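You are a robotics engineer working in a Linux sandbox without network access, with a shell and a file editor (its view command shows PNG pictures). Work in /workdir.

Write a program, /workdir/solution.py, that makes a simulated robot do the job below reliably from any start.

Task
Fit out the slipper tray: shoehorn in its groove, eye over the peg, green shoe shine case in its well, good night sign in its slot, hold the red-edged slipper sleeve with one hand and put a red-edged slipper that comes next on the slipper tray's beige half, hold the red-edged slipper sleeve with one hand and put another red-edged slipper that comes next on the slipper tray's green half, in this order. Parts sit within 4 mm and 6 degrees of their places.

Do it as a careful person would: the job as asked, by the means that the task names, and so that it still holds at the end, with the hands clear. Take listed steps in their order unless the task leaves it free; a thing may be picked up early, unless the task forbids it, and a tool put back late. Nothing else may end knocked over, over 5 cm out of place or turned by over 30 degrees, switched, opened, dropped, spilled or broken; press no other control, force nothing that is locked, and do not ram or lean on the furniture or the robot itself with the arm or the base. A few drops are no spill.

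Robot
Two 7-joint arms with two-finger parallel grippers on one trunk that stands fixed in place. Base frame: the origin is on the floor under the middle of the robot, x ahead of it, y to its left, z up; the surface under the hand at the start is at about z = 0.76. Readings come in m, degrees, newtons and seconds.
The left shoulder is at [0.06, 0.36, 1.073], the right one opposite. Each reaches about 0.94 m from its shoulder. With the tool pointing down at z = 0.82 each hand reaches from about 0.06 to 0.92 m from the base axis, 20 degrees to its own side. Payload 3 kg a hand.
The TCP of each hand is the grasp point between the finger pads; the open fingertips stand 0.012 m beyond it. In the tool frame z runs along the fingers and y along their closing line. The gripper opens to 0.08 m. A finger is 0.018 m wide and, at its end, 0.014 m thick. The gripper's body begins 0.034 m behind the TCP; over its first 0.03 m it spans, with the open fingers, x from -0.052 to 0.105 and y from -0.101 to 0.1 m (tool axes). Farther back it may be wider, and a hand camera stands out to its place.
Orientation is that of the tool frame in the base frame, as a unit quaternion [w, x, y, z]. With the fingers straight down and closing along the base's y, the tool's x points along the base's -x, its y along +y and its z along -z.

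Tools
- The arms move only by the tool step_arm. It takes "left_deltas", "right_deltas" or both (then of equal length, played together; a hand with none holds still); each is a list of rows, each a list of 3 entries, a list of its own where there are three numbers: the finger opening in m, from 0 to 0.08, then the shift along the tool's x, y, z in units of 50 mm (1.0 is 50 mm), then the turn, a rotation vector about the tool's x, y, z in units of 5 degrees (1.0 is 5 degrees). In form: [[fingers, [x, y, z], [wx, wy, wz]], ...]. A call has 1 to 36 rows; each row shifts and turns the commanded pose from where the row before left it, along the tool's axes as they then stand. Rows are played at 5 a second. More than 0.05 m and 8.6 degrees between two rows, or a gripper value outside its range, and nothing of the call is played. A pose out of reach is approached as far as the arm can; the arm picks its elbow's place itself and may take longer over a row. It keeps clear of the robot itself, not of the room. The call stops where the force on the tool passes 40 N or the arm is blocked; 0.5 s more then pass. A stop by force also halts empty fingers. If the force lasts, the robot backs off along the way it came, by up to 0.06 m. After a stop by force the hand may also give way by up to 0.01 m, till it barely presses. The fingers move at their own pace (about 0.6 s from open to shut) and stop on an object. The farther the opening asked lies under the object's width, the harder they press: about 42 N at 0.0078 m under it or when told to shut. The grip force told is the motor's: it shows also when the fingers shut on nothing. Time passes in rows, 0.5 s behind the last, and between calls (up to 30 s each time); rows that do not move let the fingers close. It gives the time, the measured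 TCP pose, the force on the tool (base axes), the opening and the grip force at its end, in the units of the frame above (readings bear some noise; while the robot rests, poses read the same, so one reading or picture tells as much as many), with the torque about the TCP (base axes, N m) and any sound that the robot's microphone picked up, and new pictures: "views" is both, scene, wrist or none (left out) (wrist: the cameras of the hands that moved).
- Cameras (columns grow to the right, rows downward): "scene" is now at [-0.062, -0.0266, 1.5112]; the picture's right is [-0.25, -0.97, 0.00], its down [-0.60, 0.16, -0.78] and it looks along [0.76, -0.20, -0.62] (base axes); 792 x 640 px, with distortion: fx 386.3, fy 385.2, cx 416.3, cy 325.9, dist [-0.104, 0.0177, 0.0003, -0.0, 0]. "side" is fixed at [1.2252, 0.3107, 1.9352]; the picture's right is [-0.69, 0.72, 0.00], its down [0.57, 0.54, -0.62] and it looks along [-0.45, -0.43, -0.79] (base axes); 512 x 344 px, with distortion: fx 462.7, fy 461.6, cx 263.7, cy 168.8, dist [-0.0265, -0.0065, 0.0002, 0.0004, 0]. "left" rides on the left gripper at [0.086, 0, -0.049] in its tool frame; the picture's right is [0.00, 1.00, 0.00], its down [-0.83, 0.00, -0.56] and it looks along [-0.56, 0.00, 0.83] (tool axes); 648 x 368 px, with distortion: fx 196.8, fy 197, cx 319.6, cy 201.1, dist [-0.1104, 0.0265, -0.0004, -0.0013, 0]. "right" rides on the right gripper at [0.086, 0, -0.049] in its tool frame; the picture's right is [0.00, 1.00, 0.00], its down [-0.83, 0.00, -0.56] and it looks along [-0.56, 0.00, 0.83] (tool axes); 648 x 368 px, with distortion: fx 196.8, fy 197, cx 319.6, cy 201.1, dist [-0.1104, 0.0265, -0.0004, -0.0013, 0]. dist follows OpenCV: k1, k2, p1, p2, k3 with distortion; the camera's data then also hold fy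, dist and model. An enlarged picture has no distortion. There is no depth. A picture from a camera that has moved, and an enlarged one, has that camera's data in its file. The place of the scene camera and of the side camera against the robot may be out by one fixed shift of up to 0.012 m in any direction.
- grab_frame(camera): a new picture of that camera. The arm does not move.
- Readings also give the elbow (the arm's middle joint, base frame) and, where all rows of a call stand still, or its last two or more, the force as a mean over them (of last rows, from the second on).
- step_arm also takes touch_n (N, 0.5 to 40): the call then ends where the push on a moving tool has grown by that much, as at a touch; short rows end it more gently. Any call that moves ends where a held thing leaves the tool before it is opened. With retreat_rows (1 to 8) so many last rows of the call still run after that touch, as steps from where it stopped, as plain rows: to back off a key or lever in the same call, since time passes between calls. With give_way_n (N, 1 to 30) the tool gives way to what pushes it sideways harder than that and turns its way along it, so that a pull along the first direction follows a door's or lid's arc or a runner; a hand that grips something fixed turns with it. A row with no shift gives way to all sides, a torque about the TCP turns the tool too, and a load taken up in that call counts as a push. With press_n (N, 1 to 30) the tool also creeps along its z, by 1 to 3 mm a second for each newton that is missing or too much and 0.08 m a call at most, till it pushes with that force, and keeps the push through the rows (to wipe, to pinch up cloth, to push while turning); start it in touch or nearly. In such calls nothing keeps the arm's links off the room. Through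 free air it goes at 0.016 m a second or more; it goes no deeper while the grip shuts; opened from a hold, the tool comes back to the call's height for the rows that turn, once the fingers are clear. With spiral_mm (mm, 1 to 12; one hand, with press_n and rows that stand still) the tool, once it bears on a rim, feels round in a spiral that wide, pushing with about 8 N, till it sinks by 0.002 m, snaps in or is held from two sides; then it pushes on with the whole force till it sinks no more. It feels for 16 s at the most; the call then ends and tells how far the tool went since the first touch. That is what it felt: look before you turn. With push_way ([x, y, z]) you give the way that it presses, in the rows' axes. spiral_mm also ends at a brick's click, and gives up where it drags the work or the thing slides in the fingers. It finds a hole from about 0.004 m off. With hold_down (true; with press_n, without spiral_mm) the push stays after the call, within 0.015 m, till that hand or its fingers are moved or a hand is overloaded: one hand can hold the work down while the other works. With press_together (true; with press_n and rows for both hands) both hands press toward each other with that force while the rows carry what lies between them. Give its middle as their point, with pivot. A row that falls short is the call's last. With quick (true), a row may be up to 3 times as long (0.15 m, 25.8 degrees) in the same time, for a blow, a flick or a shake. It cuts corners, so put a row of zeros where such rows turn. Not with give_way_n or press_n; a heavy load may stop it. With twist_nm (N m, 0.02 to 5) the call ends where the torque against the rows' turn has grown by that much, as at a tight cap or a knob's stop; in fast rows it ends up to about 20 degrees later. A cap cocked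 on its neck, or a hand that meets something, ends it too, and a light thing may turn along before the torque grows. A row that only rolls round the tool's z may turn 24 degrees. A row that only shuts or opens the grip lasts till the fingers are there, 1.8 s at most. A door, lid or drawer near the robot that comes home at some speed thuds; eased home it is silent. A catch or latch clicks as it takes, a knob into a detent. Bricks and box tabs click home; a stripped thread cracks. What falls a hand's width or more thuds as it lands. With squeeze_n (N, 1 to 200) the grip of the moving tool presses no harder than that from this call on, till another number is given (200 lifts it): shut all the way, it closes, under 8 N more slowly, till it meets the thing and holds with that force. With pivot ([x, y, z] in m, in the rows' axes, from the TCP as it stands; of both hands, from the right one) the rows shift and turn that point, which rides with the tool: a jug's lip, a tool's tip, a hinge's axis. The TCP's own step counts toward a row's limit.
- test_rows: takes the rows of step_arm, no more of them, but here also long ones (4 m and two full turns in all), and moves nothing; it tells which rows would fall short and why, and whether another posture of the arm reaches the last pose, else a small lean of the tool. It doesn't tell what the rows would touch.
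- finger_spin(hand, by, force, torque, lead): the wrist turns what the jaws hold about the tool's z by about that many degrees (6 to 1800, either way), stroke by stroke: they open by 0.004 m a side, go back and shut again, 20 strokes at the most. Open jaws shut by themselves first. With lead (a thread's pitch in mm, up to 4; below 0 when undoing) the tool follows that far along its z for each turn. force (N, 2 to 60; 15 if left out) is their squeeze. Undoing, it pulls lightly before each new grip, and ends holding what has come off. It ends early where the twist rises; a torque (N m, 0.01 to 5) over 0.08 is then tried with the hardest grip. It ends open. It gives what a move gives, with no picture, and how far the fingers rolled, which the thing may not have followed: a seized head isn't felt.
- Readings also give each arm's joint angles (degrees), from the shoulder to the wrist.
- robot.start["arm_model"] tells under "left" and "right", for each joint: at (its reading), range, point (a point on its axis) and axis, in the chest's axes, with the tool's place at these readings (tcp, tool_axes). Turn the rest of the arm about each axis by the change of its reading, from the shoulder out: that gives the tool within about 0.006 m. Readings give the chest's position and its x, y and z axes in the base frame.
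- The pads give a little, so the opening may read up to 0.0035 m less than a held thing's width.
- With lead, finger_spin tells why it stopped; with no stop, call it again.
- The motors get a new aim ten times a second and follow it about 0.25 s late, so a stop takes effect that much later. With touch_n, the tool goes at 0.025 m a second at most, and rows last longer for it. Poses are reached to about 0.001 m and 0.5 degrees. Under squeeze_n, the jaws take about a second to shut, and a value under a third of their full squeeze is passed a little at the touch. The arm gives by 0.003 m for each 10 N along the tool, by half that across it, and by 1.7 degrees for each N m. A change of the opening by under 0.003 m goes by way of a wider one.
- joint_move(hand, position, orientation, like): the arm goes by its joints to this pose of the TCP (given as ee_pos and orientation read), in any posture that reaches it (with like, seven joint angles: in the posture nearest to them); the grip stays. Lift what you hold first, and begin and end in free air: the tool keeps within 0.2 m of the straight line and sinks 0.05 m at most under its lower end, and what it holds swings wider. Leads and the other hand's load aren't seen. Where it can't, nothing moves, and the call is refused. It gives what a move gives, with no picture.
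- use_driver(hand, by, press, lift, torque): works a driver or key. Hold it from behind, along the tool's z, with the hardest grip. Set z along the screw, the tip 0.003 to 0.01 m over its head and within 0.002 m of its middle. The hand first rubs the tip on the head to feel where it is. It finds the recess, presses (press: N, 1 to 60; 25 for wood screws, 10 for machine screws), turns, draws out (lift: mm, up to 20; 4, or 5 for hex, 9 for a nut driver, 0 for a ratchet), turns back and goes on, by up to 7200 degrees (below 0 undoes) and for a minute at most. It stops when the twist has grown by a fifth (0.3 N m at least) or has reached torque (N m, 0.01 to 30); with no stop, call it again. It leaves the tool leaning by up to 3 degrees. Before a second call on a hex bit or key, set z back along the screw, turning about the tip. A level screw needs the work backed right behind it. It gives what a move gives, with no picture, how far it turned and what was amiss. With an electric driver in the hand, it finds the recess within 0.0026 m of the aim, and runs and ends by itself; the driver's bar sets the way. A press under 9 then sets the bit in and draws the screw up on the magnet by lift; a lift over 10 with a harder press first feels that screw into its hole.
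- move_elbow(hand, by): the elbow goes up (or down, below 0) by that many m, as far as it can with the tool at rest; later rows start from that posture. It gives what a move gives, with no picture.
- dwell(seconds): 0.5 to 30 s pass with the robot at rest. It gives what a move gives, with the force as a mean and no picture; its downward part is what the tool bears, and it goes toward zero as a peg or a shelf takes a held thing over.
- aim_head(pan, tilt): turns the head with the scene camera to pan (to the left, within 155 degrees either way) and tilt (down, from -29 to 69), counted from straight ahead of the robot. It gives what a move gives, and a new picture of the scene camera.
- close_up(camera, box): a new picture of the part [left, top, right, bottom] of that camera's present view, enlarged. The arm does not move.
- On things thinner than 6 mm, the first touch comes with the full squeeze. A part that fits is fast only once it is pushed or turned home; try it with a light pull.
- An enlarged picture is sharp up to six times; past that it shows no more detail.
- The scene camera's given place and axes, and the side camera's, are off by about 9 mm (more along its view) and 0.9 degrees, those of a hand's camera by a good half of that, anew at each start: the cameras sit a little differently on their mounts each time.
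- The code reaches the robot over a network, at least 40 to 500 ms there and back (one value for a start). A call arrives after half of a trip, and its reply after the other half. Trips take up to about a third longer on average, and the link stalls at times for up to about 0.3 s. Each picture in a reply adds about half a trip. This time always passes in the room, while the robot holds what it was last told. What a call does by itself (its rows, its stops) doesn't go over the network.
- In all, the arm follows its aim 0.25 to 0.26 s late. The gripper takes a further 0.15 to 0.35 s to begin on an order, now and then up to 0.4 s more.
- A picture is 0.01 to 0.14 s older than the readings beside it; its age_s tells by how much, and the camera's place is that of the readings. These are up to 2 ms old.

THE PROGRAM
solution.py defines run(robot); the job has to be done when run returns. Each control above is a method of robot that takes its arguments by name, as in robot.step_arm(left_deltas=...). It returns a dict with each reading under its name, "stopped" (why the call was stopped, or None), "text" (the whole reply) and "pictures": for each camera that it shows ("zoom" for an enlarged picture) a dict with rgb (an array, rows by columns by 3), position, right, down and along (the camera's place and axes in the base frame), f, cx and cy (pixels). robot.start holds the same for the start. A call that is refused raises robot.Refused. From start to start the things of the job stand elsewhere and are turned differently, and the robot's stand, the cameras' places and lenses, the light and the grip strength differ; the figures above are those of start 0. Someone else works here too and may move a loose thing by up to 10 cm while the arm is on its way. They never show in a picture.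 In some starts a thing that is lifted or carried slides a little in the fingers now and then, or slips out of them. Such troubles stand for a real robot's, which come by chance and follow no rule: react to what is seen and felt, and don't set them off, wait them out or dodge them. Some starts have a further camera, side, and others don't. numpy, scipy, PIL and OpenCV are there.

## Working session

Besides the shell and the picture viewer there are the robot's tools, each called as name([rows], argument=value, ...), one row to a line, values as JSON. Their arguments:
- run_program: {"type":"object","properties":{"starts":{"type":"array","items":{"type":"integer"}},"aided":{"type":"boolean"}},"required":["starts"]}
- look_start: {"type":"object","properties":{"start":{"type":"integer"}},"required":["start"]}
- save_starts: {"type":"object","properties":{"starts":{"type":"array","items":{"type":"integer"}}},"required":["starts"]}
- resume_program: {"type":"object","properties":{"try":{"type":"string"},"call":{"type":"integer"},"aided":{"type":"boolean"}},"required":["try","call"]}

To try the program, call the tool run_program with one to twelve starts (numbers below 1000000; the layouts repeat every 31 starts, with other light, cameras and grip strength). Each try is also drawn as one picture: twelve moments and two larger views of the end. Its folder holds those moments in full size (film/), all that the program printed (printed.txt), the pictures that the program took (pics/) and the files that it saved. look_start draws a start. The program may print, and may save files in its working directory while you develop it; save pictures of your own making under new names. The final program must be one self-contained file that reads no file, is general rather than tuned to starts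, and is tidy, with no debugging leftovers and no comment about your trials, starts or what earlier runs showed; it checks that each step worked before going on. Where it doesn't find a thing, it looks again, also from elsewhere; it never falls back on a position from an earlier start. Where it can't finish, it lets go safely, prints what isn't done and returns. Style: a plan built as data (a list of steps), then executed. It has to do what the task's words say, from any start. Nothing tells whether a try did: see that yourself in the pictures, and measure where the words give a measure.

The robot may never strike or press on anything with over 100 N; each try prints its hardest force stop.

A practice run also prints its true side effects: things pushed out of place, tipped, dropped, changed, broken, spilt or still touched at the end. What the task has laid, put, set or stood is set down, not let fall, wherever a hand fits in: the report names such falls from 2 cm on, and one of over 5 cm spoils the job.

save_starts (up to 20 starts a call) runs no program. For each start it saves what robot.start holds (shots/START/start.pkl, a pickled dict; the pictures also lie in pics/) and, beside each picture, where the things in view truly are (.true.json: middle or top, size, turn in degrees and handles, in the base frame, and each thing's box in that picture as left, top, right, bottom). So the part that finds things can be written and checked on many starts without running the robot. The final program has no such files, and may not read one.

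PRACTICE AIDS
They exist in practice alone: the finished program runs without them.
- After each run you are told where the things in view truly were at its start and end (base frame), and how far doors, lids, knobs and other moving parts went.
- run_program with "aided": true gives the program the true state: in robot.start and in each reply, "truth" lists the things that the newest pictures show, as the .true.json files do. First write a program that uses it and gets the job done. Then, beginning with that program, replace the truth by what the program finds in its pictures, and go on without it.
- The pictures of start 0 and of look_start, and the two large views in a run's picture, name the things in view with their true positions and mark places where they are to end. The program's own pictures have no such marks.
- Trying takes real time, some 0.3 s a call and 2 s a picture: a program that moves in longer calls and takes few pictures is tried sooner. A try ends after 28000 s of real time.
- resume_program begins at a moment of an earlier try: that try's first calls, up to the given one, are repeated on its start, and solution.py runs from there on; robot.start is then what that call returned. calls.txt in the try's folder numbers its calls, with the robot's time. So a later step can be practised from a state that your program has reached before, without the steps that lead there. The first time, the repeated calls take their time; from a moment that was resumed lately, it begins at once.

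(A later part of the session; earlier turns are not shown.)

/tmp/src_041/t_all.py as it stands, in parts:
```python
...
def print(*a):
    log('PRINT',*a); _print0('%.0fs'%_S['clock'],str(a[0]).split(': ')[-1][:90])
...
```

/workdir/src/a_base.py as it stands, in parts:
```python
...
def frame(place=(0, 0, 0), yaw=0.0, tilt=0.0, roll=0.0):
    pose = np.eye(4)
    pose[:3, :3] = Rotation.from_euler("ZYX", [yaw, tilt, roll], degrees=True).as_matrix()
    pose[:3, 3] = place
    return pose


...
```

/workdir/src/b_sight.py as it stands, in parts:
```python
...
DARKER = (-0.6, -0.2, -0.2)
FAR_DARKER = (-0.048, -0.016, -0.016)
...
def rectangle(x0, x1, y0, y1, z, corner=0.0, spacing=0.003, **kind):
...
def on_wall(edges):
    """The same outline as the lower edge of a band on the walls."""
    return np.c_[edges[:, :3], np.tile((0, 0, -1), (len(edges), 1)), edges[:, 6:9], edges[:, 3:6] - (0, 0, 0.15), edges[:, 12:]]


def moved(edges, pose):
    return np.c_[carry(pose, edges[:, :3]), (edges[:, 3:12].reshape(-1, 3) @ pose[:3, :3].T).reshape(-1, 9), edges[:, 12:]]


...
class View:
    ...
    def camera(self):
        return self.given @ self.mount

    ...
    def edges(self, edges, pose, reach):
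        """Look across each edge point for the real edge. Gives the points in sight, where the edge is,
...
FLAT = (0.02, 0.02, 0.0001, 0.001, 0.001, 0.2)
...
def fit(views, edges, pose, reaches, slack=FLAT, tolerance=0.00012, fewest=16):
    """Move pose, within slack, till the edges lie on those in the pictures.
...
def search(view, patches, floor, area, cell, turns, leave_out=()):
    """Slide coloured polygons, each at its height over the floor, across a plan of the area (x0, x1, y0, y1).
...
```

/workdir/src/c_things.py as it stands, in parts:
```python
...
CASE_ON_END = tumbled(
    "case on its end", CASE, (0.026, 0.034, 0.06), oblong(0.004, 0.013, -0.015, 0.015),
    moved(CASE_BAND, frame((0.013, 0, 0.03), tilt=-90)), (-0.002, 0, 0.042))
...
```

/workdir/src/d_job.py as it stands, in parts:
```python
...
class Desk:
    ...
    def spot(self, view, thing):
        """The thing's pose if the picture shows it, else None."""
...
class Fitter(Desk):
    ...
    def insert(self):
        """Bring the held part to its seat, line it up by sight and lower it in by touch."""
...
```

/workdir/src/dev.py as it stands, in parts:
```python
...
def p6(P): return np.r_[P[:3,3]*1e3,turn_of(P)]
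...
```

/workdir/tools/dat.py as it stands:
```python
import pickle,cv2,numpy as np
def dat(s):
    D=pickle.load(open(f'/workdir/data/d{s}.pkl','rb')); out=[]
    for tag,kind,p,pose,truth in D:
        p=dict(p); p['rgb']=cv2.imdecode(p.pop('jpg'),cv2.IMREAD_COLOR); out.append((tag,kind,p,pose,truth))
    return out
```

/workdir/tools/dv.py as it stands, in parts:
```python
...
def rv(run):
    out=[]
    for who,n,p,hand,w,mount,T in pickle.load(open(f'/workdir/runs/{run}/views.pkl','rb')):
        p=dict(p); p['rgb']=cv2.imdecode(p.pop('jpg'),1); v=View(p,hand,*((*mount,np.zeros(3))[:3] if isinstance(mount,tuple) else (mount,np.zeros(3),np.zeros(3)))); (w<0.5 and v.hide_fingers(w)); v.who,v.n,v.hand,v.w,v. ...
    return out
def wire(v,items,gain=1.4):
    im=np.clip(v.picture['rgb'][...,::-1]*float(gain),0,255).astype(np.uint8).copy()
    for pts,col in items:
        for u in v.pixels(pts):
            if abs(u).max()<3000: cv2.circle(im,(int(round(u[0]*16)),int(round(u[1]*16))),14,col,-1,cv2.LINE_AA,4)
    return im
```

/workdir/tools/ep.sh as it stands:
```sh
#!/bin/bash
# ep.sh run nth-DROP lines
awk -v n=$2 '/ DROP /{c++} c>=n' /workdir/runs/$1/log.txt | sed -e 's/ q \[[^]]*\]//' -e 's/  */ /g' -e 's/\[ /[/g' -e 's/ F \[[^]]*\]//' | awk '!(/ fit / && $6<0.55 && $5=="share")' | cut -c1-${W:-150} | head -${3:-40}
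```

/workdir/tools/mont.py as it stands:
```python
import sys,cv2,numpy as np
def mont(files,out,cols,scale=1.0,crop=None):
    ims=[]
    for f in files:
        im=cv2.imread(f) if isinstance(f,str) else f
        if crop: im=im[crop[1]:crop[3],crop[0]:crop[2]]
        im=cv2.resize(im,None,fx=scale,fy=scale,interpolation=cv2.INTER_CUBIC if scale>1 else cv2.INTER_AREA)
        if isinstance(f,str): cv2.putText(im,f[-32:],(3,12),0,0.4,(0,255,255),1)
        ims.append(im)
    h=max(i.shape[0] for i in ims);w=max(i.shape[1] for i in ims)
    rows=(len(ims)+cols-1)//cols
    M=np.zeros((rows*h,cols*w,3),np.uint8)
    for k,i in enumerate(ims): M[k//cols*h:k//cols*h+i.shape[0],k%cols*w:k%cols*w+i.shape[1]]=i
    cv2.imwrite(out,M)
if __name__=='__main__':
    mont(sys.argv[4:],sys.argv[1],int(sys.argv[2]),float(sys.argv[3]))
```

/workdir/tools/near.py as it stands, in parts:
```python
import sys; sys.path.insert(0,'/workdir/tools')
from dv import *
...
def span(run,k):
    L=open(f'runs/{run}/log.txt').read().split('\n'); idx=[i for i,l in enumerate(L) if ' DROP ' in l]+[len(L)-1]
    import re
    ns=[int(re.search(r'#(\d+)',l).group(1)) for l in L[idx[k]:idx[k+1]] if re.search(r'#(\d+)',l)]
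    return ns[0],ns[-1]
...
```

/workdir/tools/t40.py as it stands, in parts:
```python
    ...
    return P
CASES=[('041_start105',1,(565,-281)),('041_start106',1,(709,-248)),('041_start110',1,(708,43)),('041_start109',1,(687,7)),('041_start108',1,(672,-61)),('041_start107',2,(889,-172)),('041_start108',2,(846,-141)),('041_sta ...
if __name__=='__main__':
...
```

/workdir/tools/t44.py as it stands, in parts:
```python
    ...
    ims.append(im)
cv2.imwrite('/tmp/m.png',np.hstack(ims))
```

run_program(starts=[105,106,107,108,109,113,114,115], aided=true)

```text
start 105: the program ran to its end; ended at 219 s after 159 calls; force stops 0; side effects: none; picture: runs/043_start105/film.png
truly, at the start (base frame, m): shoehorn middle [0.517, -0.14, 0.768], turned 75.0 degrees; shoe shine case middle [0.541, -0.265, 0.773], turned 130.0 degrees; good night sign middle [0.644, -0.226, 0.792], turned -94.0 degrees; red-edged slipper middle [0.59, 0.095, 0.764]; red-edged slipper sleeve middle [0.59, 0.074, 0.769]; slipper tray's beige half top [0.89, -0.324, 0.765], turned -90.0 degrees; red-edged slipper middle [0.59, 0.096, 0.773]; slipper tray's green half top [0.759, -0.324, 0.765], turned -90.0 degrees; sign holder middle [0.644, -0.226, 0.767], turned -94.0 degrees; coaster middle [0.76, 0.145, 0.763], turned -90.0 degrees; sponge middle [0.755, -0.02, 0.776]; coaster middle [0.76, 0.27, 0.763], turned -90.0 degrees
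truly, at the end (base frame, m): shoehorn middle [0.83, -0.145, 0.78], turned -91.0 degrees; shoe shine case middle [0.696, -0.144, 0.785], turned 89.0 degrees; good night sign middle [0.932, -0.324, 0.792], turned -91.0 degrees; red-edged slipper middle [0.59, 0.095, 0.764]; red-edged slipper sleeve middle [0.59, 0.074, 0.769]; slipper tray's beige half top [0.853, -0.323, 0.765], turned -91.0 degrees; red-edged slipper middle [0.59, 0.096, 0.773]; slipper tray's green half top [0.722, -0.322, 0.765], turned -91.0 degrees; slipper tray middle [0.796, -0.299, 0.775], turned -91.0 degrees; night light middle [1.135, -0.36, 0.835], turned -90.0 degrees; water bottle middle [1.1, -0.52, 0.847], turned -110.0 degrees; lid middle [1.1, -0.52, 0.931], turned -110.0 degrees; water bottle middle [1.105, -0.59, 0.847], turned -95.0 degrees; sign holder middle [0.635, -0.226, 0.767], turned -91.0 degrees; lid middle [1.105, -0.59, 0.931], turned -95.0 degrees; sponge middle [0.755, -0.02, 0.776]
DROP shoehorn [0.827, -0.145, 0.808] -> ([0.83, -0.145, 0.78], -91.0, 0, [0.772, 0.788])
71s dropped
  found shoehorn [0.826, -0.145, 0.78] -1
OK shoehorn
DROP shoe shine case [0.592, -0.182, 0.858] -> ([0.527, -0.223, 0.773], 122.0, 0, [0.76, 0.786])
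114s dropped
  found shoe shine case [0.527, -0.223, 0.774] 32
OK shoe shine case
DROP good night sign [0.846, -0.299, 0.829] -> ([0.71, -0.263, 0.767], -91.0, 90, [0.765, 0.77])
160s dropped
  found fallen sign [0.711, -0.263, 0.768] -1
  found good night sign [0.721, -0.395, 0.793] -91
OK good night sign

start 106: the program ran to its end; ended at 750 s after 529 calls; force stops 0; side effects: none; picture: runs/043_start106/film.png
truly, at the start (base frame, m): shoehorn middle [0.538, -0.203, 0.768], turned -165.0 degrees; shoe shine case middle [0.63, -0.301, 0.773], turned -82.0 degrees; good night sign middle [0.632, -0.166, 0.792], turned -97.0 degrees; red-edged slipper middle [0.59, 0.096, 0.773]; red-edged slipper sleeve middle [0.59, 0.074, 0.769]; slipper tray's beige half top [0.89, -0.324, 0.765], turned -90.0 degrees; red-edged slipper middle [0.59, 0.095, 0.764]; slipper tray's green half top [0.759, -0.324, 0.765], turned -90.0 degrees; coaster middle [0.76, 0.145, 0.763], turned -90.0 degrees; coaster middle [0.76, 0.27, 0.763], turned -90.0 degrees; sponge middle [0.755, -0.02, 0.776]; sign holder middle [0.632, -0.166, 0.767], turned -97.0 degrees; wooden tray middle [0.99, 0.115, 0.791], turned -90.0 degrees
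truly, at the end (base frame, m): shoehorn middle [0.636, -0.29, 0.794], turned -54.0 degrees; shoe shine case middle [0.622, -0.299, 0.773], turned -86.0 degrees; good night sign middle [0.71, -0.324, 0.767], turned -93.0 degrees; red-edged slipper middle [0.59, 0.096, 0.773]; red-edged slipper sleeve middle [0.59, 0.074, 0.769]; slipper tray's beige half top [0.854, -0.325, 0.765], turned -91.0 degrees; red-edged slipper middle [0.59, 0.095, 0.764]; slipper tray's green half top [0.723, -0.323, 0.765], turned -91.0 degrees; slipper tray middle [0.797, -0.3, 0.775], turned -91.0 degrees; sign holder middle [0.632, -0.167, 0.767], turned -97.0 degrees; sponge middle [0.755, -0.02, 0.776]; slipper sleeve middle [0.774, -0.659, 0.769]; grey-edged slipper middle [0.776, -0.68, 0.776]; grey-edged slipper middle [0.774, -0.68, 0.764]
DROP shoehorn [0.63, -0.264, 0.854] -> ([0.639, -0.292, 0.794], -31.0, 0, [0.786, 0.802])
48s dropped
  found shoehorn [0.814, -0.145, 0.785] -10
64s the shoehorn is not where it was
  found shoehorn [0.815, -0.144, 0.784] -11
87s the shoehorn is not where it was
  found shoehorn [0.818, -0.141, 0.782] -10
109s the shoehorn is not where it was
  found shoehorn [0.813, -0.146, 0.786] -10
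132s the shoehorn is not where it was
  found shoehorn [0.815, -0.143, 0.784] -11
157s the shoehorn is not where it was
FAILED shoehorn
206s there is no way to grip the shoe shine case
251s there is no way to grip the shoe shine case
298s there is no way to grip the shoe shine case
312s the shoe shine case is not where it was
415s the shoe shine case is not where it was
568s there is no way to grip the shoe shine case
FAILED shoe shine case
DROP good night sign [0.812, -0.268, 0.829] -> ([0.84, -0.269, 0.767], -93.0, 90, [0.765, 0.77])
595s dropped
  found fallen sign [0.84, -0.27, 0.768] 177
  found fallen sign [0.795, -0.285, 0.768] 177
  found fallen sign [0.78, -0.285, 0.768] 177
638s there is no way to grip the fallen sign
  found fallen sign [0.765, -0.285, 0.768] 177
  found fallen sign [0.75, -0.285, 0.768] 177
667s there is no way to grip the fallen sign
  found fallen sign [0.735, -0.285, 0.768] 177
  found fallen sign [0.72, -0.285, 0.768] 177
696s there is no way to grip the fallen sign
  found fallen sign [0.705, -0.285, 0.768] 177
  found fallen sign [0.705, -0.3, 0.768] 177
725s there is no way to grip the fallen sign
  found fallen sign [0.705, -0.315, 0.768] 177
  found fallen sign [0.705, -0.33, 0.768] 177
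748s there is no way to grip the fallen sign
FAILED good night sign

start 107: the program ran to its end; ended at 570 s after 355 calls; force stops 0; side effects: none; picture: runs/043_start107/film.png
truly, at the start (base frame, m): shoehorn middle [0.488, -0.075, 0.768], turned 0.0 degrees; shoe shine case middle [0.546, -0.014, 0.773], turned 5.0 degrees; good night sign middle [0.614, -0.085, 0.792], turned -103.0 degrees; red-edged slipper middle [0.59, 0.246, 0.773]; red-edged slipper sleeve middle [0.59, 0.224, 0.769]; slipper tray's beige half top [0.89, -0.174, 0.765], turned -90.0 degrees; red-edged slipper middle [0.59, 0.245, 0.764]; slipper tray's green half top [0.759, -0.174, 0.765], turned -90.0 degrees; coaster middle [0.76, 0.295, 0.763], turned -90.0 degrees; sponge middle [0.755, 0.13, 0.776]; coaster middle [0.76, 0.42, 0.763], turned -90.0 degrees; sign holder middle [0.614, -0.085, 0.767], turned -103.0 degrees; slipper tray middle [0.834, -0.15, 0.775], turned -90.0 degrees
truly, at the end (base frame, m): shoehorn middle [0.832, 0.005, 0.78], turned -91.0 degrees; shoe shine case middle [0.602, 0.03, 0.79], turned -93.0 degrees; good night sign middle [0.931, -0.177, 0.792], turned -91.0 degrees; red-edged slipper middle [0.59, 0.246, 0.773]; red-edged slipper sleeve middle [0.59, 0.224, 0.769]; slipper tray's beige half top [0.852, -0.174, 0.765], turned -91.0 degrees; red-edged slipper middle [0.59, 0.245, 0.764]; slipper tray's green half top [0.721, -0.172, 0.765], turned -91.0 degrees; sign holder middle [0.614, -0.085, 0.767], turned -103.0 degrees; slipper tray middle [0.796, -0.149, 0.775], turned -91.0 degrees; coaster middle [0.76, 0.42, 0.763], turned -90.0 degrees; slipper sleeve middle [0.774, -0.509, 0.769]; sponge middle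 [0.755, 0.13, 0.776]; coaster middle [0.76, 0.295, 0.763], turned -90.0 degrees
DROP shoehorn [0.777, 0.002, 0.854] -> ([0.752, -0.005, 0.788], -158.0, 0, [0.78, 0.796])
68s dropped
  found shoehorn [0.752, -0.002, 0.787] -68
OK shoehorn
DROP shoe shine case [0.647, 0.006, 0.814] -> ([0.602, 0.03, 0.79], -93.0, 90, [0.76, 0.82])
114s dropped
255s there is no way to grip the shoe shine case
311s there is no way to grip the shoe shine case
365s there is no way to grip the shoe shine case
419s there is no way to grip the shoe shine case
475s there is no way to grip the shoe shine case
FAILED shoe shine case
DROP good night sign [0.919, -0.175, 0.825] -> ([0.883, -0.174, 0.767], -91.0, 90, [0.765, 0.77])
500s dropped
  found fallen sign [0.883, -0.175, 0.768] -1
  found good night sign [0.72, -0.244, 0.793] -91
OK good night sign

start 108: the program ran to its end; ended at 252 s after 156 calls; force stops 0; side effects: none; picture: runs/043_start108/film.png
truly, at the start (base frame, m): shoehorn middle [0.516, -0.056, 0.768], turned 3.0 degrees; shoe shine case middle [0.629, -0.224, 0.773], turned -7.0 degrees; good night sign middle [0.619, -0.033, 0.792], turned -70.0 degrees; red-edged slipper middle [0.59, 0.246, 0.773]; red-edged slipper sleeve middle [0.59, 0.224, 0.769]; slipper tray's beige half top [0.89, -0.174, 0.765], turned -90.0 degrees; red-edged slipper middle [0.59, 0.245, 0.764]; slipper tray's green half top [0.759, -0.174, 0.765], turned -90.0 degrees; sponge middle [0.755, 0.13, 0.776]; sign holder middle [0.619, -0.033, 0.767], turned -70.0 degrees; coaster middle [0.76, 0.295, 0.763], turned -90.0 degrees; slipper tray middle [0.834, -0.15, 0.775], turned -90.0 degrees; coaster middle [0.76, 0.42, 0.763], turned -90.0 degrees
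truly, at the end (base frame, m): shoehorn middle [0.832, 0.002, 0.78], turned -91.0 degrees; shoe shine case middle [0.699, 0.004, 0.785], turned -91.0 degrees; good night sign middle [0.932, -0.177, 0.792], turned -91.0 degrees; red-edged slipper middle [0.59, 0.246, 0.773]; red-edged slipper sleeve middle [0.59, 0.224, 0.769]; slipper tray's beige half top [0.853, -0.176, 0.765], turned -91.0 degrees; red-edged slipper middle [0.59, 0.245, 0.764]; slipper tray's green half top [0.722, -0.174, 0.765], turned -91.0 degrees; slipper tray middle [0.797, -0.151, 0.775], turned -91.0 degrees; night light middle [1.135, -0.21, 0.835], turned -90.0 degrees; water bottle middle [1.1, -0.37, 0.847], turned -110.0 degrees; lid middle [1.1, -0.37, 0.931], turned -110.0 degrees; water bottle middle [1.105, -0.44, 0.847], turned -95.0 degrees; lid middle [1.105, -0.44, 0.931], turned -95.0 degrees; sign holder middle [0.618, -0.033, 0.767], turned -70.0 degrees; sponge middle [0.755, 0.13, 0.776]
DROP shoehorn [0.57, -0.085, 0.819] -> ([0.545, -0.063, 0.768], 20.0, 0, [0.76, 0.776])
70s dropped
  found shoehorn [0.546, -0.067, 0.768] 110
OK shoehorn
DROP shoe shine case [0.694, 0.021, 0.859] -> ([0.675, -0.065, 0.78], 24.0, 6, [0.765, 0.796])
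155s dropped
  found shoe shine case [0.675, -0.065, 0.781] 114
OK shoe shine case
DROP good night sign [0.846, -0.141, 0.83] -> ([0.846, -0.141, 0.792], -86.0, 0, [0.765, 0.82])
218s dropped
  found good night sign [0.846, -0.142, 0.793] -177
OK good night sign

start 109: the program ran to its end; ended at 279 s after 196 calls; force stops 0; side effects: none; picture: runs/043_start109/film.png
truly, at the start (base frame, m): shoehorn middle [0.525, -0.149, 0.768], turned -58.0 degrees; shoe shine case middle [0.64, -0.145, 0.773], turned -3.0 degrees; good night sign middle [0.647, 0.009, 0.792], turned -103.0 degrees; red-edged slipper middle [0.59, 0.245, 0.764]; red-edged slipper sleeve middle [0.59, 0.224, 0.769]; slipper tray's beige half top [0.89, -0.174, 0.765], turned -90.0 degrees; red-edged slipper middle [0.59, 0.246, 0.773]; slipper tray's green half top [0.759, -0.174, 0.765], turned -90.0 degrees; sign holder middle [0.647, 0.009, 0.767], turned -103.0 degrees; slipper tray middle [0.834, -0.15, 0.775], turned -90.0 degrees; sponge middle [0.755, 0.13, 0.776]; coaster middle [0.76, 0.295, 0.763], turned -90.0 degrees; slipper sleeve middle [0.774, -0.509, 0.769]; grey-edged slipper middle [0.776, -0.53, 0.776]; coaster middle [0.76, 0.42, 0.763], turned -90.0 degrees; grey-edged slipper middle [0.774, -0.53, 0.764]
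truly, at the end (base frame, m): shoehorn middle [0.745, -0.054, 0.773], turned -79.0 degrees; shoe shine case middle [0.696, 0.006, 0.785], turned 89.0 degrees; good night sign middle [0.929, -0.176, 0.792], turned -91.0 degrees; red-edged slipper middle [0.59, 0.245, 0.764]; red-edged slipper sleeve middle [0.59, 0.224, 0.769]; slipper tray's beige half top [0.851, -0.174, 0.765], turned -91.0 degrees; red-edged slipper middle [0.59, 0.246, 0.773]; slipper tray's green half top [0.72, -0.172, 0.765], turned -91.0 degrees; slipper tray middle [0.795, -0.149, 0.775], turned -91.0 degrees; night light middle [1.135, -0.21, 0.835], turned -90.0 degrees; water bottle middle [1.1, -0.37, 0.847], turned -110.0 degrees; lid middle [1.1, -0.37, 0.931], turned -110.0 degrees; water bottle middle [1.105, -0.44, 0.847], turned -95.0 degrees; lid middle [1.105, -0.44, 0.931], turned -95.0 degrees; sign holder middle [0.635, 0.009, 0.767], turned -92.0 degrees; sponge middle [0.755, 0.13, 0.776]
DROP shoehorn [0.758, -0.032, 0.818] -> ([0.727, -0.046, 0.775], -80.0, 2, [0.765, 0.785])
77s dropped
  found shoehorn [0.724, -0.047, 0.776] 10
  found shoehorn [0.754, -0.062, 0.773] 10
112s the fingers met something on their way down to the shoehorn
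118s the fingers met something on their way down to the shoehorn
124s the fingers met something on their way down to the shoehorn
131s the fingers met something on their way down to the shoehorn
141s the fingers met something on their way down to the shoehorn
FAILED shoehorn
DROP shoe shine case [0.691, 0.03, 0.859] -> ([0.679, 0.001, 0.793], 72.0, 0, [0.78, 0.806])
161s dropped
  found shoe shine case [0.68, 0.001, 0.794] -18
OK shoe shine case
DROP good night sign [0.776, -0.086, 0.853] -> ([0.83, -0.131, 0.767], -166.0, 90, [0.765, 0.77])
210s dropped
  found fallen sign [0.83, -0.131, 0.768] 104
  found fallen sign [0.815, -0.131, 0.768] 104
  found good night sign [0.718, -0.239, 0.793] 89
OK good night sign

start 113: the program ran to its end; ended at 182 s after 128 calls; force stops 0; side effects: none; picture: runs/043_start113/film.png
truly, at the start (base frame, m): shoehorn middle [0.504, -0.028, 0.768], turned 14.0 degrees; shoe shine case middle [0.618, -0.12, 0.773], turned 103.0 degrees; good night sign middle [0.611, 0.011, 0.792], turned -92.0 degrees; red-edged slipper middle [0.59, 0.246, 0.773]; red-edged slipper sleeve middle [0.59, 0.224, 0.769]; slipper tray's beige half top [0.89, -0.174, 0.765], turned -90.0 degrees; red-edged slipper middle [0.59, 0.245, 0.764]; slipper tray's green half top [0.759, -0.174, 0.765], turned -90.0 degrees; coaster middle [0.76, 0.295, 0.763], turned -90.0 degrees; sponge middle [0.755, 0.13, 0.776]; sign holder middle [0.611, 0.011, 0.767], turned -92.0 degrees; coaster middle [0.76, 0.42, 0.763], turned -90.0 degrees; slipper tray middle [0.834, -0.15, 0.775], turned -90.0 degrees; slipper sleeve middle [0.774, -0.509, 0.769]
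truly, at the end (base frame, m): shoehorn middle [0.828, 0.004, 0.78], turned -91.0 degrees; shoe shine case middle [0.609, -0.11, 0.777], turned 66.0 degrees; good night sign middle [0.611, 0.011, 0.792], turned -92.0 degrees; red-edged slipper middle [0.59, 0.246, 0.773]; red-edged slipper sleeve middle [0.59, 0.224, 0.769]; slipper tray's beige half top [0.851, -0.174, 0.765], turned -90.0 degrees; red-edged slipper middle [0.59, 0.245, 0.764]; slipper tray's green half top [0.72, -0.173, 0.765], turned -90.0 degrees; sign holder middle [0.611, 0.01, 0.767], turned -92.0 degrees; sponge middle [0.755, 0.13, 0.776]; slipper tray middle [0.795, -0.15, 0.775], turned -90.0 degrees; coaster middle [0.76, 0.295, 0.763], turned -90.0 degrees; coaster middle [0.76, 0.42, 0.763], turned -90.0 degrees; wooden tray middle [0.99, 0.265, 0.791], turned -90.0 degrees
56s row 1 steps farther than a row can; nothing moved
  found shoehorn [0.539, -0.034, 0.769] 95
81s the held thing left the tool; the commanded pose is now the measured one
  found shoehorn [0.574, -0.04, 0.768] 142
104s the fingers met something on their way down to the shoehorn
142s the shoehorn slipped out of the fingers
  found shoehorn [0.826, 0.004, 0.78] -1
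OK shoehorn
DROP shoe shine case [0.655, 0.005, 0.857] -> ([0.609, -0.11, 0.777], 66.0, 90, [0.76, 0.794])
166s dropped
169s the shoe shine case cannot be made out in the fingers
172s the shoe shine case cannot be made out in the fingers
175s the shoe shine case cannot be made out in the fingers
178s the shoe shine case cannot be made out in the fingers
181s the shoe shine case cannot be made out in the fingers
FAILED shoe shine case

start 114: the program ran to its end; ended at 263 s after 172 calls; force stops 0; side effects: none; picture: runs/043_start114/film.png
truly, at the start (base frame, m): shoehorn middle [0.501, -0.11, 0.768], turned 145.0 degrees; shoe shine case middle [0.634, -0.23, 0.773], turned 163.0 degrees; good night sign middle [0.628, -0.13, 0.792], turned -75.0 degrees; red-edged slipper middle [0.59, 0.146, 0.773]; red-edged slipper sleeve middle [0.59, 0.124, 0.769]; slipper tray's beige half top [0.89, -0.274, 0.765], turned -90.0 degrees; red-edged slipper middle [0.59, 0.145, 0.764]; slipper tray's green half top [0.759, -0.274, 0.765], turned -90.0 degrees; coaster middle [0.76, 0.195, 0.763], turned -90.0 degrees; sponge middle [0.755, 0.03, 0.776]; coaster middle [0.76, 0.32, 0.763], turned -90.0 degrees; sign holder middle [0.628, -0.13, 0.767], turned -75.0 degrees
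truly, at the end (base frame, m): shoehorn middle [0.84, -0.096, 0.78], turned -91.0 degrees; shoe shine case middle [0.705, -0.093, 0.785], turned -91.0 degrees; good night sign middle [0.94, -0.276, 0.792], turned -91.0 degrees; red-edged slipper middle [0.59, 0.146, 0.773]; red-edged slipper sleeve middle [0.59, 0.124, 0.769]; slipper tray's beige half top [0.862, -0.274, 0.765], turned -91.0 degrees; red-edged slipper middle [0.59, 0.145, 0.764]; slipper tray's green half top [0.731, -0.272, 0.765], turned -91.0 degrees; slipper tray middle [0.805, -0.249, 0.775], turned -91.0 degrees; night light middle [1.135, -0.31, 0.835], turned -90.0 degrees; water bottle middle [1.1, -0.47, 0.847], turned -110.0 degrees; lid middle [1.1, -0.47, 0.931], turned -110.0 degrees; water bottle middle [1.105, -0.54, 0.847], turned -95.0 degrees; lid middle [1.105, -0.54, 0.931], turned -95.0 degrees; sign holder middle [0.628, -0.13, 0.767], turned -75.0 degrees; sponge middle [0.755, 0.03, 0.776]
DROP shoehorn [0.622, -0.091, 0.851] -> ([0.561, -0.1, 0.768], 169.0, 0, [0.76, 0.776])
63s dropped
  found shoehorn [0.562, -0.098, 0.767] -101
OK shoehorn
DROP shoe shine case [0.719, -0.127, 0.857] -> ([0.69, -0.162, 0.778], -172.0, 0, [0.765, 0.791])
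145s dropped
  found shoe shine case [0.69, -0.162, 0.778] 98
OK shoe shine case
DROP good night sign [0.929, -0.276, 0.826] -> ([0.896, -0.277, 0.767], -90.0, 90, [0.765, 0.77])
201s dropped
  found fallen sign [0.896, -0.277, 0.768] 0
  found good night sign [0.729, -0.346, 0.793] -91
OK good night sign

start 115: the program ran to its end; ended at 125 s after 104 calls; force stops 0; side effects: none; picture: runs/043_start115/film.png
truly, at the start (base frame, m): shoehorn middle [0.483, -0.05, 0.768], turned -9.0 degrees; shoe shine case middle [0.589, -0.156, 0.773], turned 58.0 degrees; good night sign middle [0.623, -0.01, 0.792], turned -68.0 degrees; red-edged slipper middle [0.59, 0.246, 0.773]; red-edged slipper sleeve middle [0.59, 0.224, 0.769]; slipper tray's beige half top [0.89, -0.174, 0.765], turned -90.0 degrees; red-edged slipper middle [0.59, 0.245, 0.764]; slipper tray's green half top [0.759, -0.174, 0.765], turned -90.0 degrees; sign holder middle [0.623, -0.01, 0.767], turned -68.0 degrees; sponge middle [0.755, 0.13, 0.776]; coaster middle [0.76, 0.295, 0.763], turned -90.0 degrees; slipper tray middle [0.834, -0.15, 0.775], turned -90.0 degrees; coaster middle [0.76, 0.42, 0.763], turned -90.0 degrees; slipper sleeve middle [0.774, -0.509, 0.769]
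truly, at the end (base frame, m): shoehorn middle [0.827, 0.004, 0.78], turned -90.0 degrees; shoe shine case middle [0.677, 0.011, 0.793], turned 85.0 degrees; good night sign middle [0.624, -0.008, 0.792], turned -70.0 degrees; red-edged slipper middle [0.59, 0.246, 0.773]; red-edged slipper sleeve middle [0.59, 0.224, 0.769]; slipper tray's beige half top [0.852, -0.174, 0.765], turned -90.0 degrees; red-edged slipper middle [0.59, 0.245, 0.764]; slipper tray's green half top [0.721, -0.173, 0.765], turned -90.0 degrees; sign holder middle [0.621, -0.009, 0.767], turned -70.0 degrees; sponge middle [0.755, 0.13, 0.776]; slipper tray middle [0.795, -0.15, 0.775], turned -90.0 degrees; coaster middle [0.76, 0.295, 0.763], turned -90.0 degrees; wooden tray middle [0.99, 0.265, 0.791], turned -90.0 degrees; coaster middle [0.76, 0.42, 0.763], turned -90.0 degrees
DROP shoehorn [0.628, -0.023, 0.854] -> ([0.641, -0.104, 0.776], 91.0, 6, [0.76, 0.792])
51s dropped
  found shoehorn [0.644, -0.105, 0.775] -179
OK shoehorn
DROP shoe shine case [0.695, 0.043, 0.81] -> ([0.677, 0.011, 0.793], 85.0, 0, [0.78, 0.806])
114s dropped
116s the shoe shine case cannot be made out in the fingers
118s the shoe shine case cannot be made out in the fingers
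121s the shoe shine case cannot be made out in the fingers
123s the shoe shine case cannot be made out in the fingers
125s the shoe shine case cannot be made out in the fingers
FAILED shoe shine case
```

```bash
cd /workdir; grep -n "fit glimpses.*share 0.[6-9]" runs/043_start106/log.txt | sed -e 's/change \[[^]]*\]//' -e 's/  */ /g' | head -6 | cut -c1-120; echo; W=200 tools/ep.sh 043_start106 2 2000 | grep " test " | head -4 | cut -c1-260; echo; W=170 tools/ep.sh 043_start115 2 8 ; grep -B4 "DROP shoe shine" runs/043_start115/log.txt | sed -e 's/ q \[[^]]*\]//' -e 's/  */ /g' | cut -c1-150; echo;  W=170 tools/ep.sh 043_start109 1 400 | grep -v "fit .*share 0.[0-6]" | sed -n '2p;10,30p'
```

```text
47: 57.4 fit glimpses #42 share 0.95 at [ 885.2 -153.7 784.1 -6.9 -8.6 -11. ]
48: 57.4 fit glimpses #44 share 0.83 at [ 880.1 -157.7 787.7 -8.5 -8.2 -10.8]
70: 72.2 fit glimpses #54 share 0.63 at [ 886.7 -145.6 771.5 0.3 3.4 0.1]
72: 74.7 fit glimpses #56 share 0.63 at [1044.8 -84.8 757.1 -6.3 3. 5.8]
74: 77.1 fit glimpses #58 share 0.62 at [ 858.3 -150.6 804.7 0.2 11.9 -1.5]
76: 79.7 fit glimpses #60 share 0.97 at [ 888.9 -151.3 781.2 -6.6 -7.6 -9.9]

 619.2 #392 test right hand would fall short: row 13, 14, 15, 16, 17, 18, 19, 20, 21, 22 (row 13: the arm is stretched; short by 0.005 m and 9.0 degrees; another posture of the arm reaches the last po
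 624.5 #395 test right hand would fall short: row 23, 24, 25, 26, 27, 28, 29, 30, 31 (row 23: the arm is stretched; short by 0.009 m and 17.0 degrees; another posture of the arm reaches the last pose)
 634.3 #401 test right hand would fall short: row 17, 18, 19, 20, 21, 22, 23, 24, 25, 26 (row 17: the arm is stretched; short by 0.003 m and 6.0 degrees; another posture of the arm reaches the last po
 634.3 #402 test right hand would fall short: row 18, 19, 20, 21, 22, 23, 24, 25, 26 (row 18: the arm is stretched; short by 0.003 m and 7.0 degrees; another posture of the arm reaches the last pose)

 114.1 DROP shoe shine case [695.1 43. 821.5 89.8 12. 0.3] part [695. 43. 796.7 -0. 0.1 -0.4]
 114.1 TRUE {'name': 'shoe shine case', 'centre': [0.677, 0.011, 0.793], 'yaw': 85.0, 'tilt': 0, 'foot_top_z': [0.78, 0.806]}
 114.1 PRINT put the shoe shine case in its well: dropped
 116.2 #90 move<_drop_move<shift_over r 4 [694.2 45.2 821.7 89.8 11.8 0.3] w80.1/1.0 g0/0 
 116.2 PRINT put the shoe shine case in its well: the shoe shine case cannot be made out in the fingers
 118.4 #93 move<_drop_move<shift_over r 4 [694.3 45.4 822.6 89.8 11.8 0.3] w80.1/1.0 g0/0 
 118.4 PRINT put the shoe shine case in its well: the shoe shine case cannot be made out in the fingers
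 120.6 #96 move<_drop_move<shift_over r 4 [694.3 45.4 822.6 89.8 11.8 0.3] w80.1/1.0 g0/0 
 107.7 #85 _drop_move<travel<insert r 7 [677.5 11.5 872.7 84.3 12.1 0.1] F [-0.2, -0.2, -1.5] w80.1/59.3 g0/32 
 109.2 #86 _drop_move<travel<insert r 4 [677.4 11.1 872.7 84.7 12. 0.1] F [0.4, 0.3, 0.6] w80.1/65.6 g0/0 
 112.4 #87 _drop_move<travel<insert r 5 [677.4 11. 872.7 84.7 12. 0.1] F [0.3, -0.1, -0.6] w80.1/1.0 g0/0 
 114.1 #88 _drop_move<travel<insert r 2 [695.1 43. 821.5 89.8 12. 0.3] F [-0.5, -0.3, -0.2] w80.1/1.0 g0/0 
 114.1 DROP shoe shine case [695.1 43. 821.5 89.8 12. 0.3] part [695. 43. 796.7 -0. 0.1 -0.4]

 77.2 TRUE {'name': 'shoehorn', 'centre': [0.727, -0.046, 0.775], 'yaw': -80.0, 'tilt': 2, 'foot_top_z': [0.765, 0.785]}
 87.6 #58 move<_drop_move<travel r 11 [690.5 -77.8 1009.7 -0.2 22.1 -0. ] w79.9/0.1 g0/23 
 87.6 spot shoe shine case [634.1 -144.5 759.9 -0. -0. 89.5]
 87.6 spot good night sign [635.5 9.6 764.7 0. 0. -1.5]
 91.8 #60 move<_drop_move<travel r 6 [725. -45.8 815.7 -0. 12.1 -0.1] w79.9/0.1 g0/23 
 95.0 #61 feel<draw_clear<locate r 15 [726.4 -47. 796.6 -0. 12.1 -0.1] w79.9/0.1 g0/24 STOP stopped in row 12 (right hand): the force on the tool changed by as mu 
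 96.3 #62 press<draw_clear<locate r 2 [726.7 -46.9 796.6 -0. 11.9 -0.1] w79.9/0.1 g0/23 
 98.4 #63 press<draw_clear<locate r 7 [756.7 -61.5 794.7 -0. 12. -0.1] w79.9/0.1 g0/23 
 98.4 -- settle shoehorn [819.7 -50.9 765.4 0. 0. 9.5]
 99.5 #64 move<_drop_move<draw_clear r 1 [757.6 -62.4 834.6 -0. 12.1 -0.1] w79.9/0.1 g0/23 
 105.5 #66 move<_drop_move<travel r 24 [765.5 -59. 834.9 189.7 25.2 -0.2] w79.9/36.0 g0/0 
 105.5 fit <genexpr> #68 share 1.00 change [-1.1 1. 0. 0. 0. 1.7] at [806.9 -41.8 765.4 0. 0. 11.3]
 108.4 #70 move<_drop_move<travel r 1 [753.7 -53.5 834.6 191.1 25.2 -0.2] w79.9/36.0 g0/0 
 108.4 fit <genexpr> #72 share 1.00 change [0.1 -0.1 -0. -0. -0. -0.1] at [807. -41.9 765.4 -0. -0. 11.2]
 110.3 #73 move<_drop_move<pick r 1 [753.8 -53. 799.5 191. 25.2 -0.2] w79.9/36.0 g0/0 
 111.9 #74 feel<pick<fit_part r 4 [753.7 -52.8 792.2 191. 25.2 -0.2] w79.9/35.8 g0/0 STOP stopped in row 4 (right hand): the force on the tool changed by as muc 
 111.9 PRINT put the shoehorn in its groove, eye over the peg: the fingers met something on their way down to the shoehorn
 113.4 #75 move<_drop_move<regroup r 3 [753.8 -53. 850.8 191. 25.2 -0.2] w79.9/36.3 g0/0 
 114.7 #77 move<_drop_move<travel r 1 [754.3 -52.2 834.9 191.2 25. 0.3] w79.9/36.3 g0/0 
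 114.7 fit <genexpr> #79 share 1.00 change [-0.1 -0.1 -0. 0. -0. -0. ] at [807. -42.1 765.3 0. -0. 11.1]
 116.6 #80 move<_drop_move<pick r 1 [755.1 -50.7 802.5 191.2 25. 0.3] w79.9/36.3 g0/0 
 118.1 #81 feel<pick<fit_part r 4 [754.4 -51.4 794.8 191.2 24.9 0.2] w79.9/36.3 g0/0 STOP stopped in row 4 (right hand): the force on the tool changed by as muc 
```

```bash
cd /workdir && cat > tools/t42.py <<'E'
import sys; sys.path.insert(0,'/workdir/tools')
from dv import *
from near import span
ims=[]
n0,n1=span('043_start107',1); V=[v for v in rv('043_start107') if n0<=v.n<=n1 and v.who=='rummage']
V.sort(key=lambda v:norm(v.camera[:2,3]-(0.602,0.03))); print([(v.n,np.round(v.camera[:3,3],2)) for v in V[:4]])
for v in V[:3]: ims.append(cv2.resize(wire(v,[],1.2),(520,295)))
V=[v for v in rv('043_start109') if v.who=='locate' and v.n>60][:4]; print([v.n for v in V])
for v in V[:3]: ims.append(cv2.resize(wire(v,[],1.2),(520,295)))
cv2.imwrite('/tmp/m.png',np.vstack([np.hstack(ims[i:i+3]) for i in (0,3)]))
E
python3 tools/t42.py
```

```text
[(84, array([0.57, 0.01, 0.94])), (86, array([ 0.68, -0.03,  0.94])), (92, array([ 0.57, -0.11,  0.94])), (100, array([ 0.72, -0.07,  0.94]))]
[68, 68, 72, 72]
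```

View /tmp/m.png

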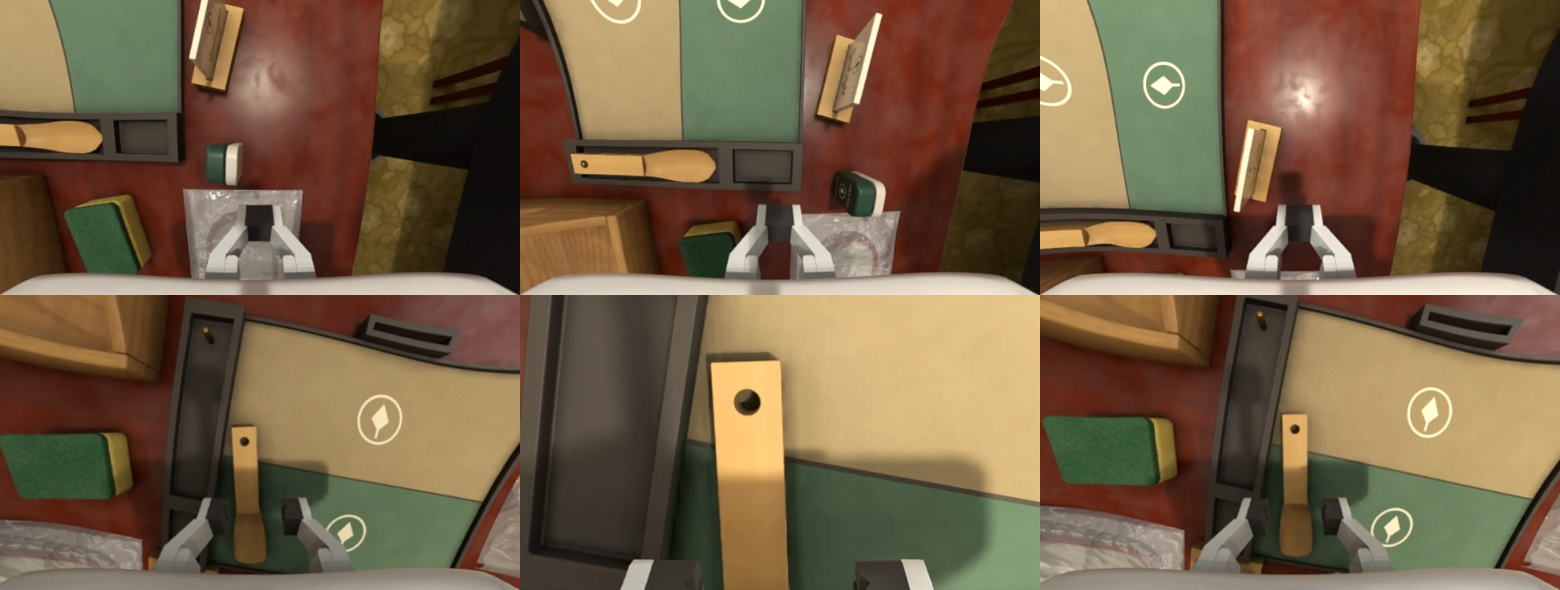

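```bash
cd /workdir && cat > tools/t46.py <<'E'
import sys; sys.path.insert(0,'/workdir/tools')
from t40 import *
def model(sp,gap=True,r=0.01):
    R=lambda z,**kw:on_wall(rectangle(-0.03, 0.03, -0.0168, 0.0168, z, r, sp, **kw))
    return np.vstack([R(0.0089,contrast=DARKER),R(0.0001)]+[R(0.0098,contrast=FAR_DARKER,stripe=0.0008)]*gap)
M=frame((0.013, 0, 0.03), tilt=-90)
for run,ns,P in (('043_start107',(84,86,100),frame((.602,.030,.76),-3)),('041_start106',(138,140,159,161),None)):
  for v in rv(run):
    if v.n in ns and not v.zoom:
        c=v.camera; spot=frame(c[:3,3]+c[:3,2]*(0.7655-c[2,3])/c[2,2]); area = np.repeat(spot[:2, 3], 2) + (-0.17, 0.17, -0.17, 0.17)
        xy=(.602,.03) if P is not None else (.709,-.248); z=0.76 if P is not None else 0.7655
        S=search(v,CASE_ON_END.patches,0.764,area,0.002,CASE_ON_END.turns)
        print(run,v.n,'ranks',[(i,round(float(s),2)) for i,(s,p) in enumerate(S) if norm(p[:2,3]-xy)<0.022][:3],end=' ')
        for gap in (True,False):
            E=moved(model(0.001,gap),M)
            p,s=max((fit([v],E,frame((*xy,z),y),(0.008,0.004,0.002),FLAT,0.0003,40) for y in range(0,360,15)),key=lambda r:r[1])
            print('%.2f'%s,p6(p)[[0,1,5]].round(),len(v.edges(E,p,0.001)[0]),end=' | ')
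        print()
E
python3 tools/t46.py
```

```text
043_start107 84 ranks [(10, 0.59)] 0.80 [602.  29. 176.] 237 | 0.99 [602.  29. 175.] 158 | 
043_start107 86 ranks [] 0.65 [ 602.   30. -179.] 233 | 0.96 [ 602.   30. -179.] 155 | 
043_start107 100 ranks [(1, 0.74), (3, 0.72), (5, 0.57)] 0.60 [ 602.   30. -177.] 225 | 0.90 [ 602.   30. -177.] 151 | 
041_start106 138 ranks [(2, 0.67), (3, 0.64)] 0.85 [ 709. -248.  170.] 119 | 0.99 [ 709. -248.  170.] 79 | 
041_start106 140 ranks [(0, 0.72), (1, 0.69), (7, 0.55)] 0.63 [ 709. -248.  170.] 111 | 0.96 [ 709. -248.  170.] 74 | 
041_start106 159 ranks [(0, 0.7), (3, 0.65)] 0.84 [ 709. -248.  170.] 119 | 0.97 [ 709. -248.  170.] 79 | 
041_start106 161 ranks [(0, 0.74), (1, 0.69), (7, 0.56)] 0.64 [ 709. -248.  170.] 111 | 0.96 [ 709. -248.  170.] 74 | 
```

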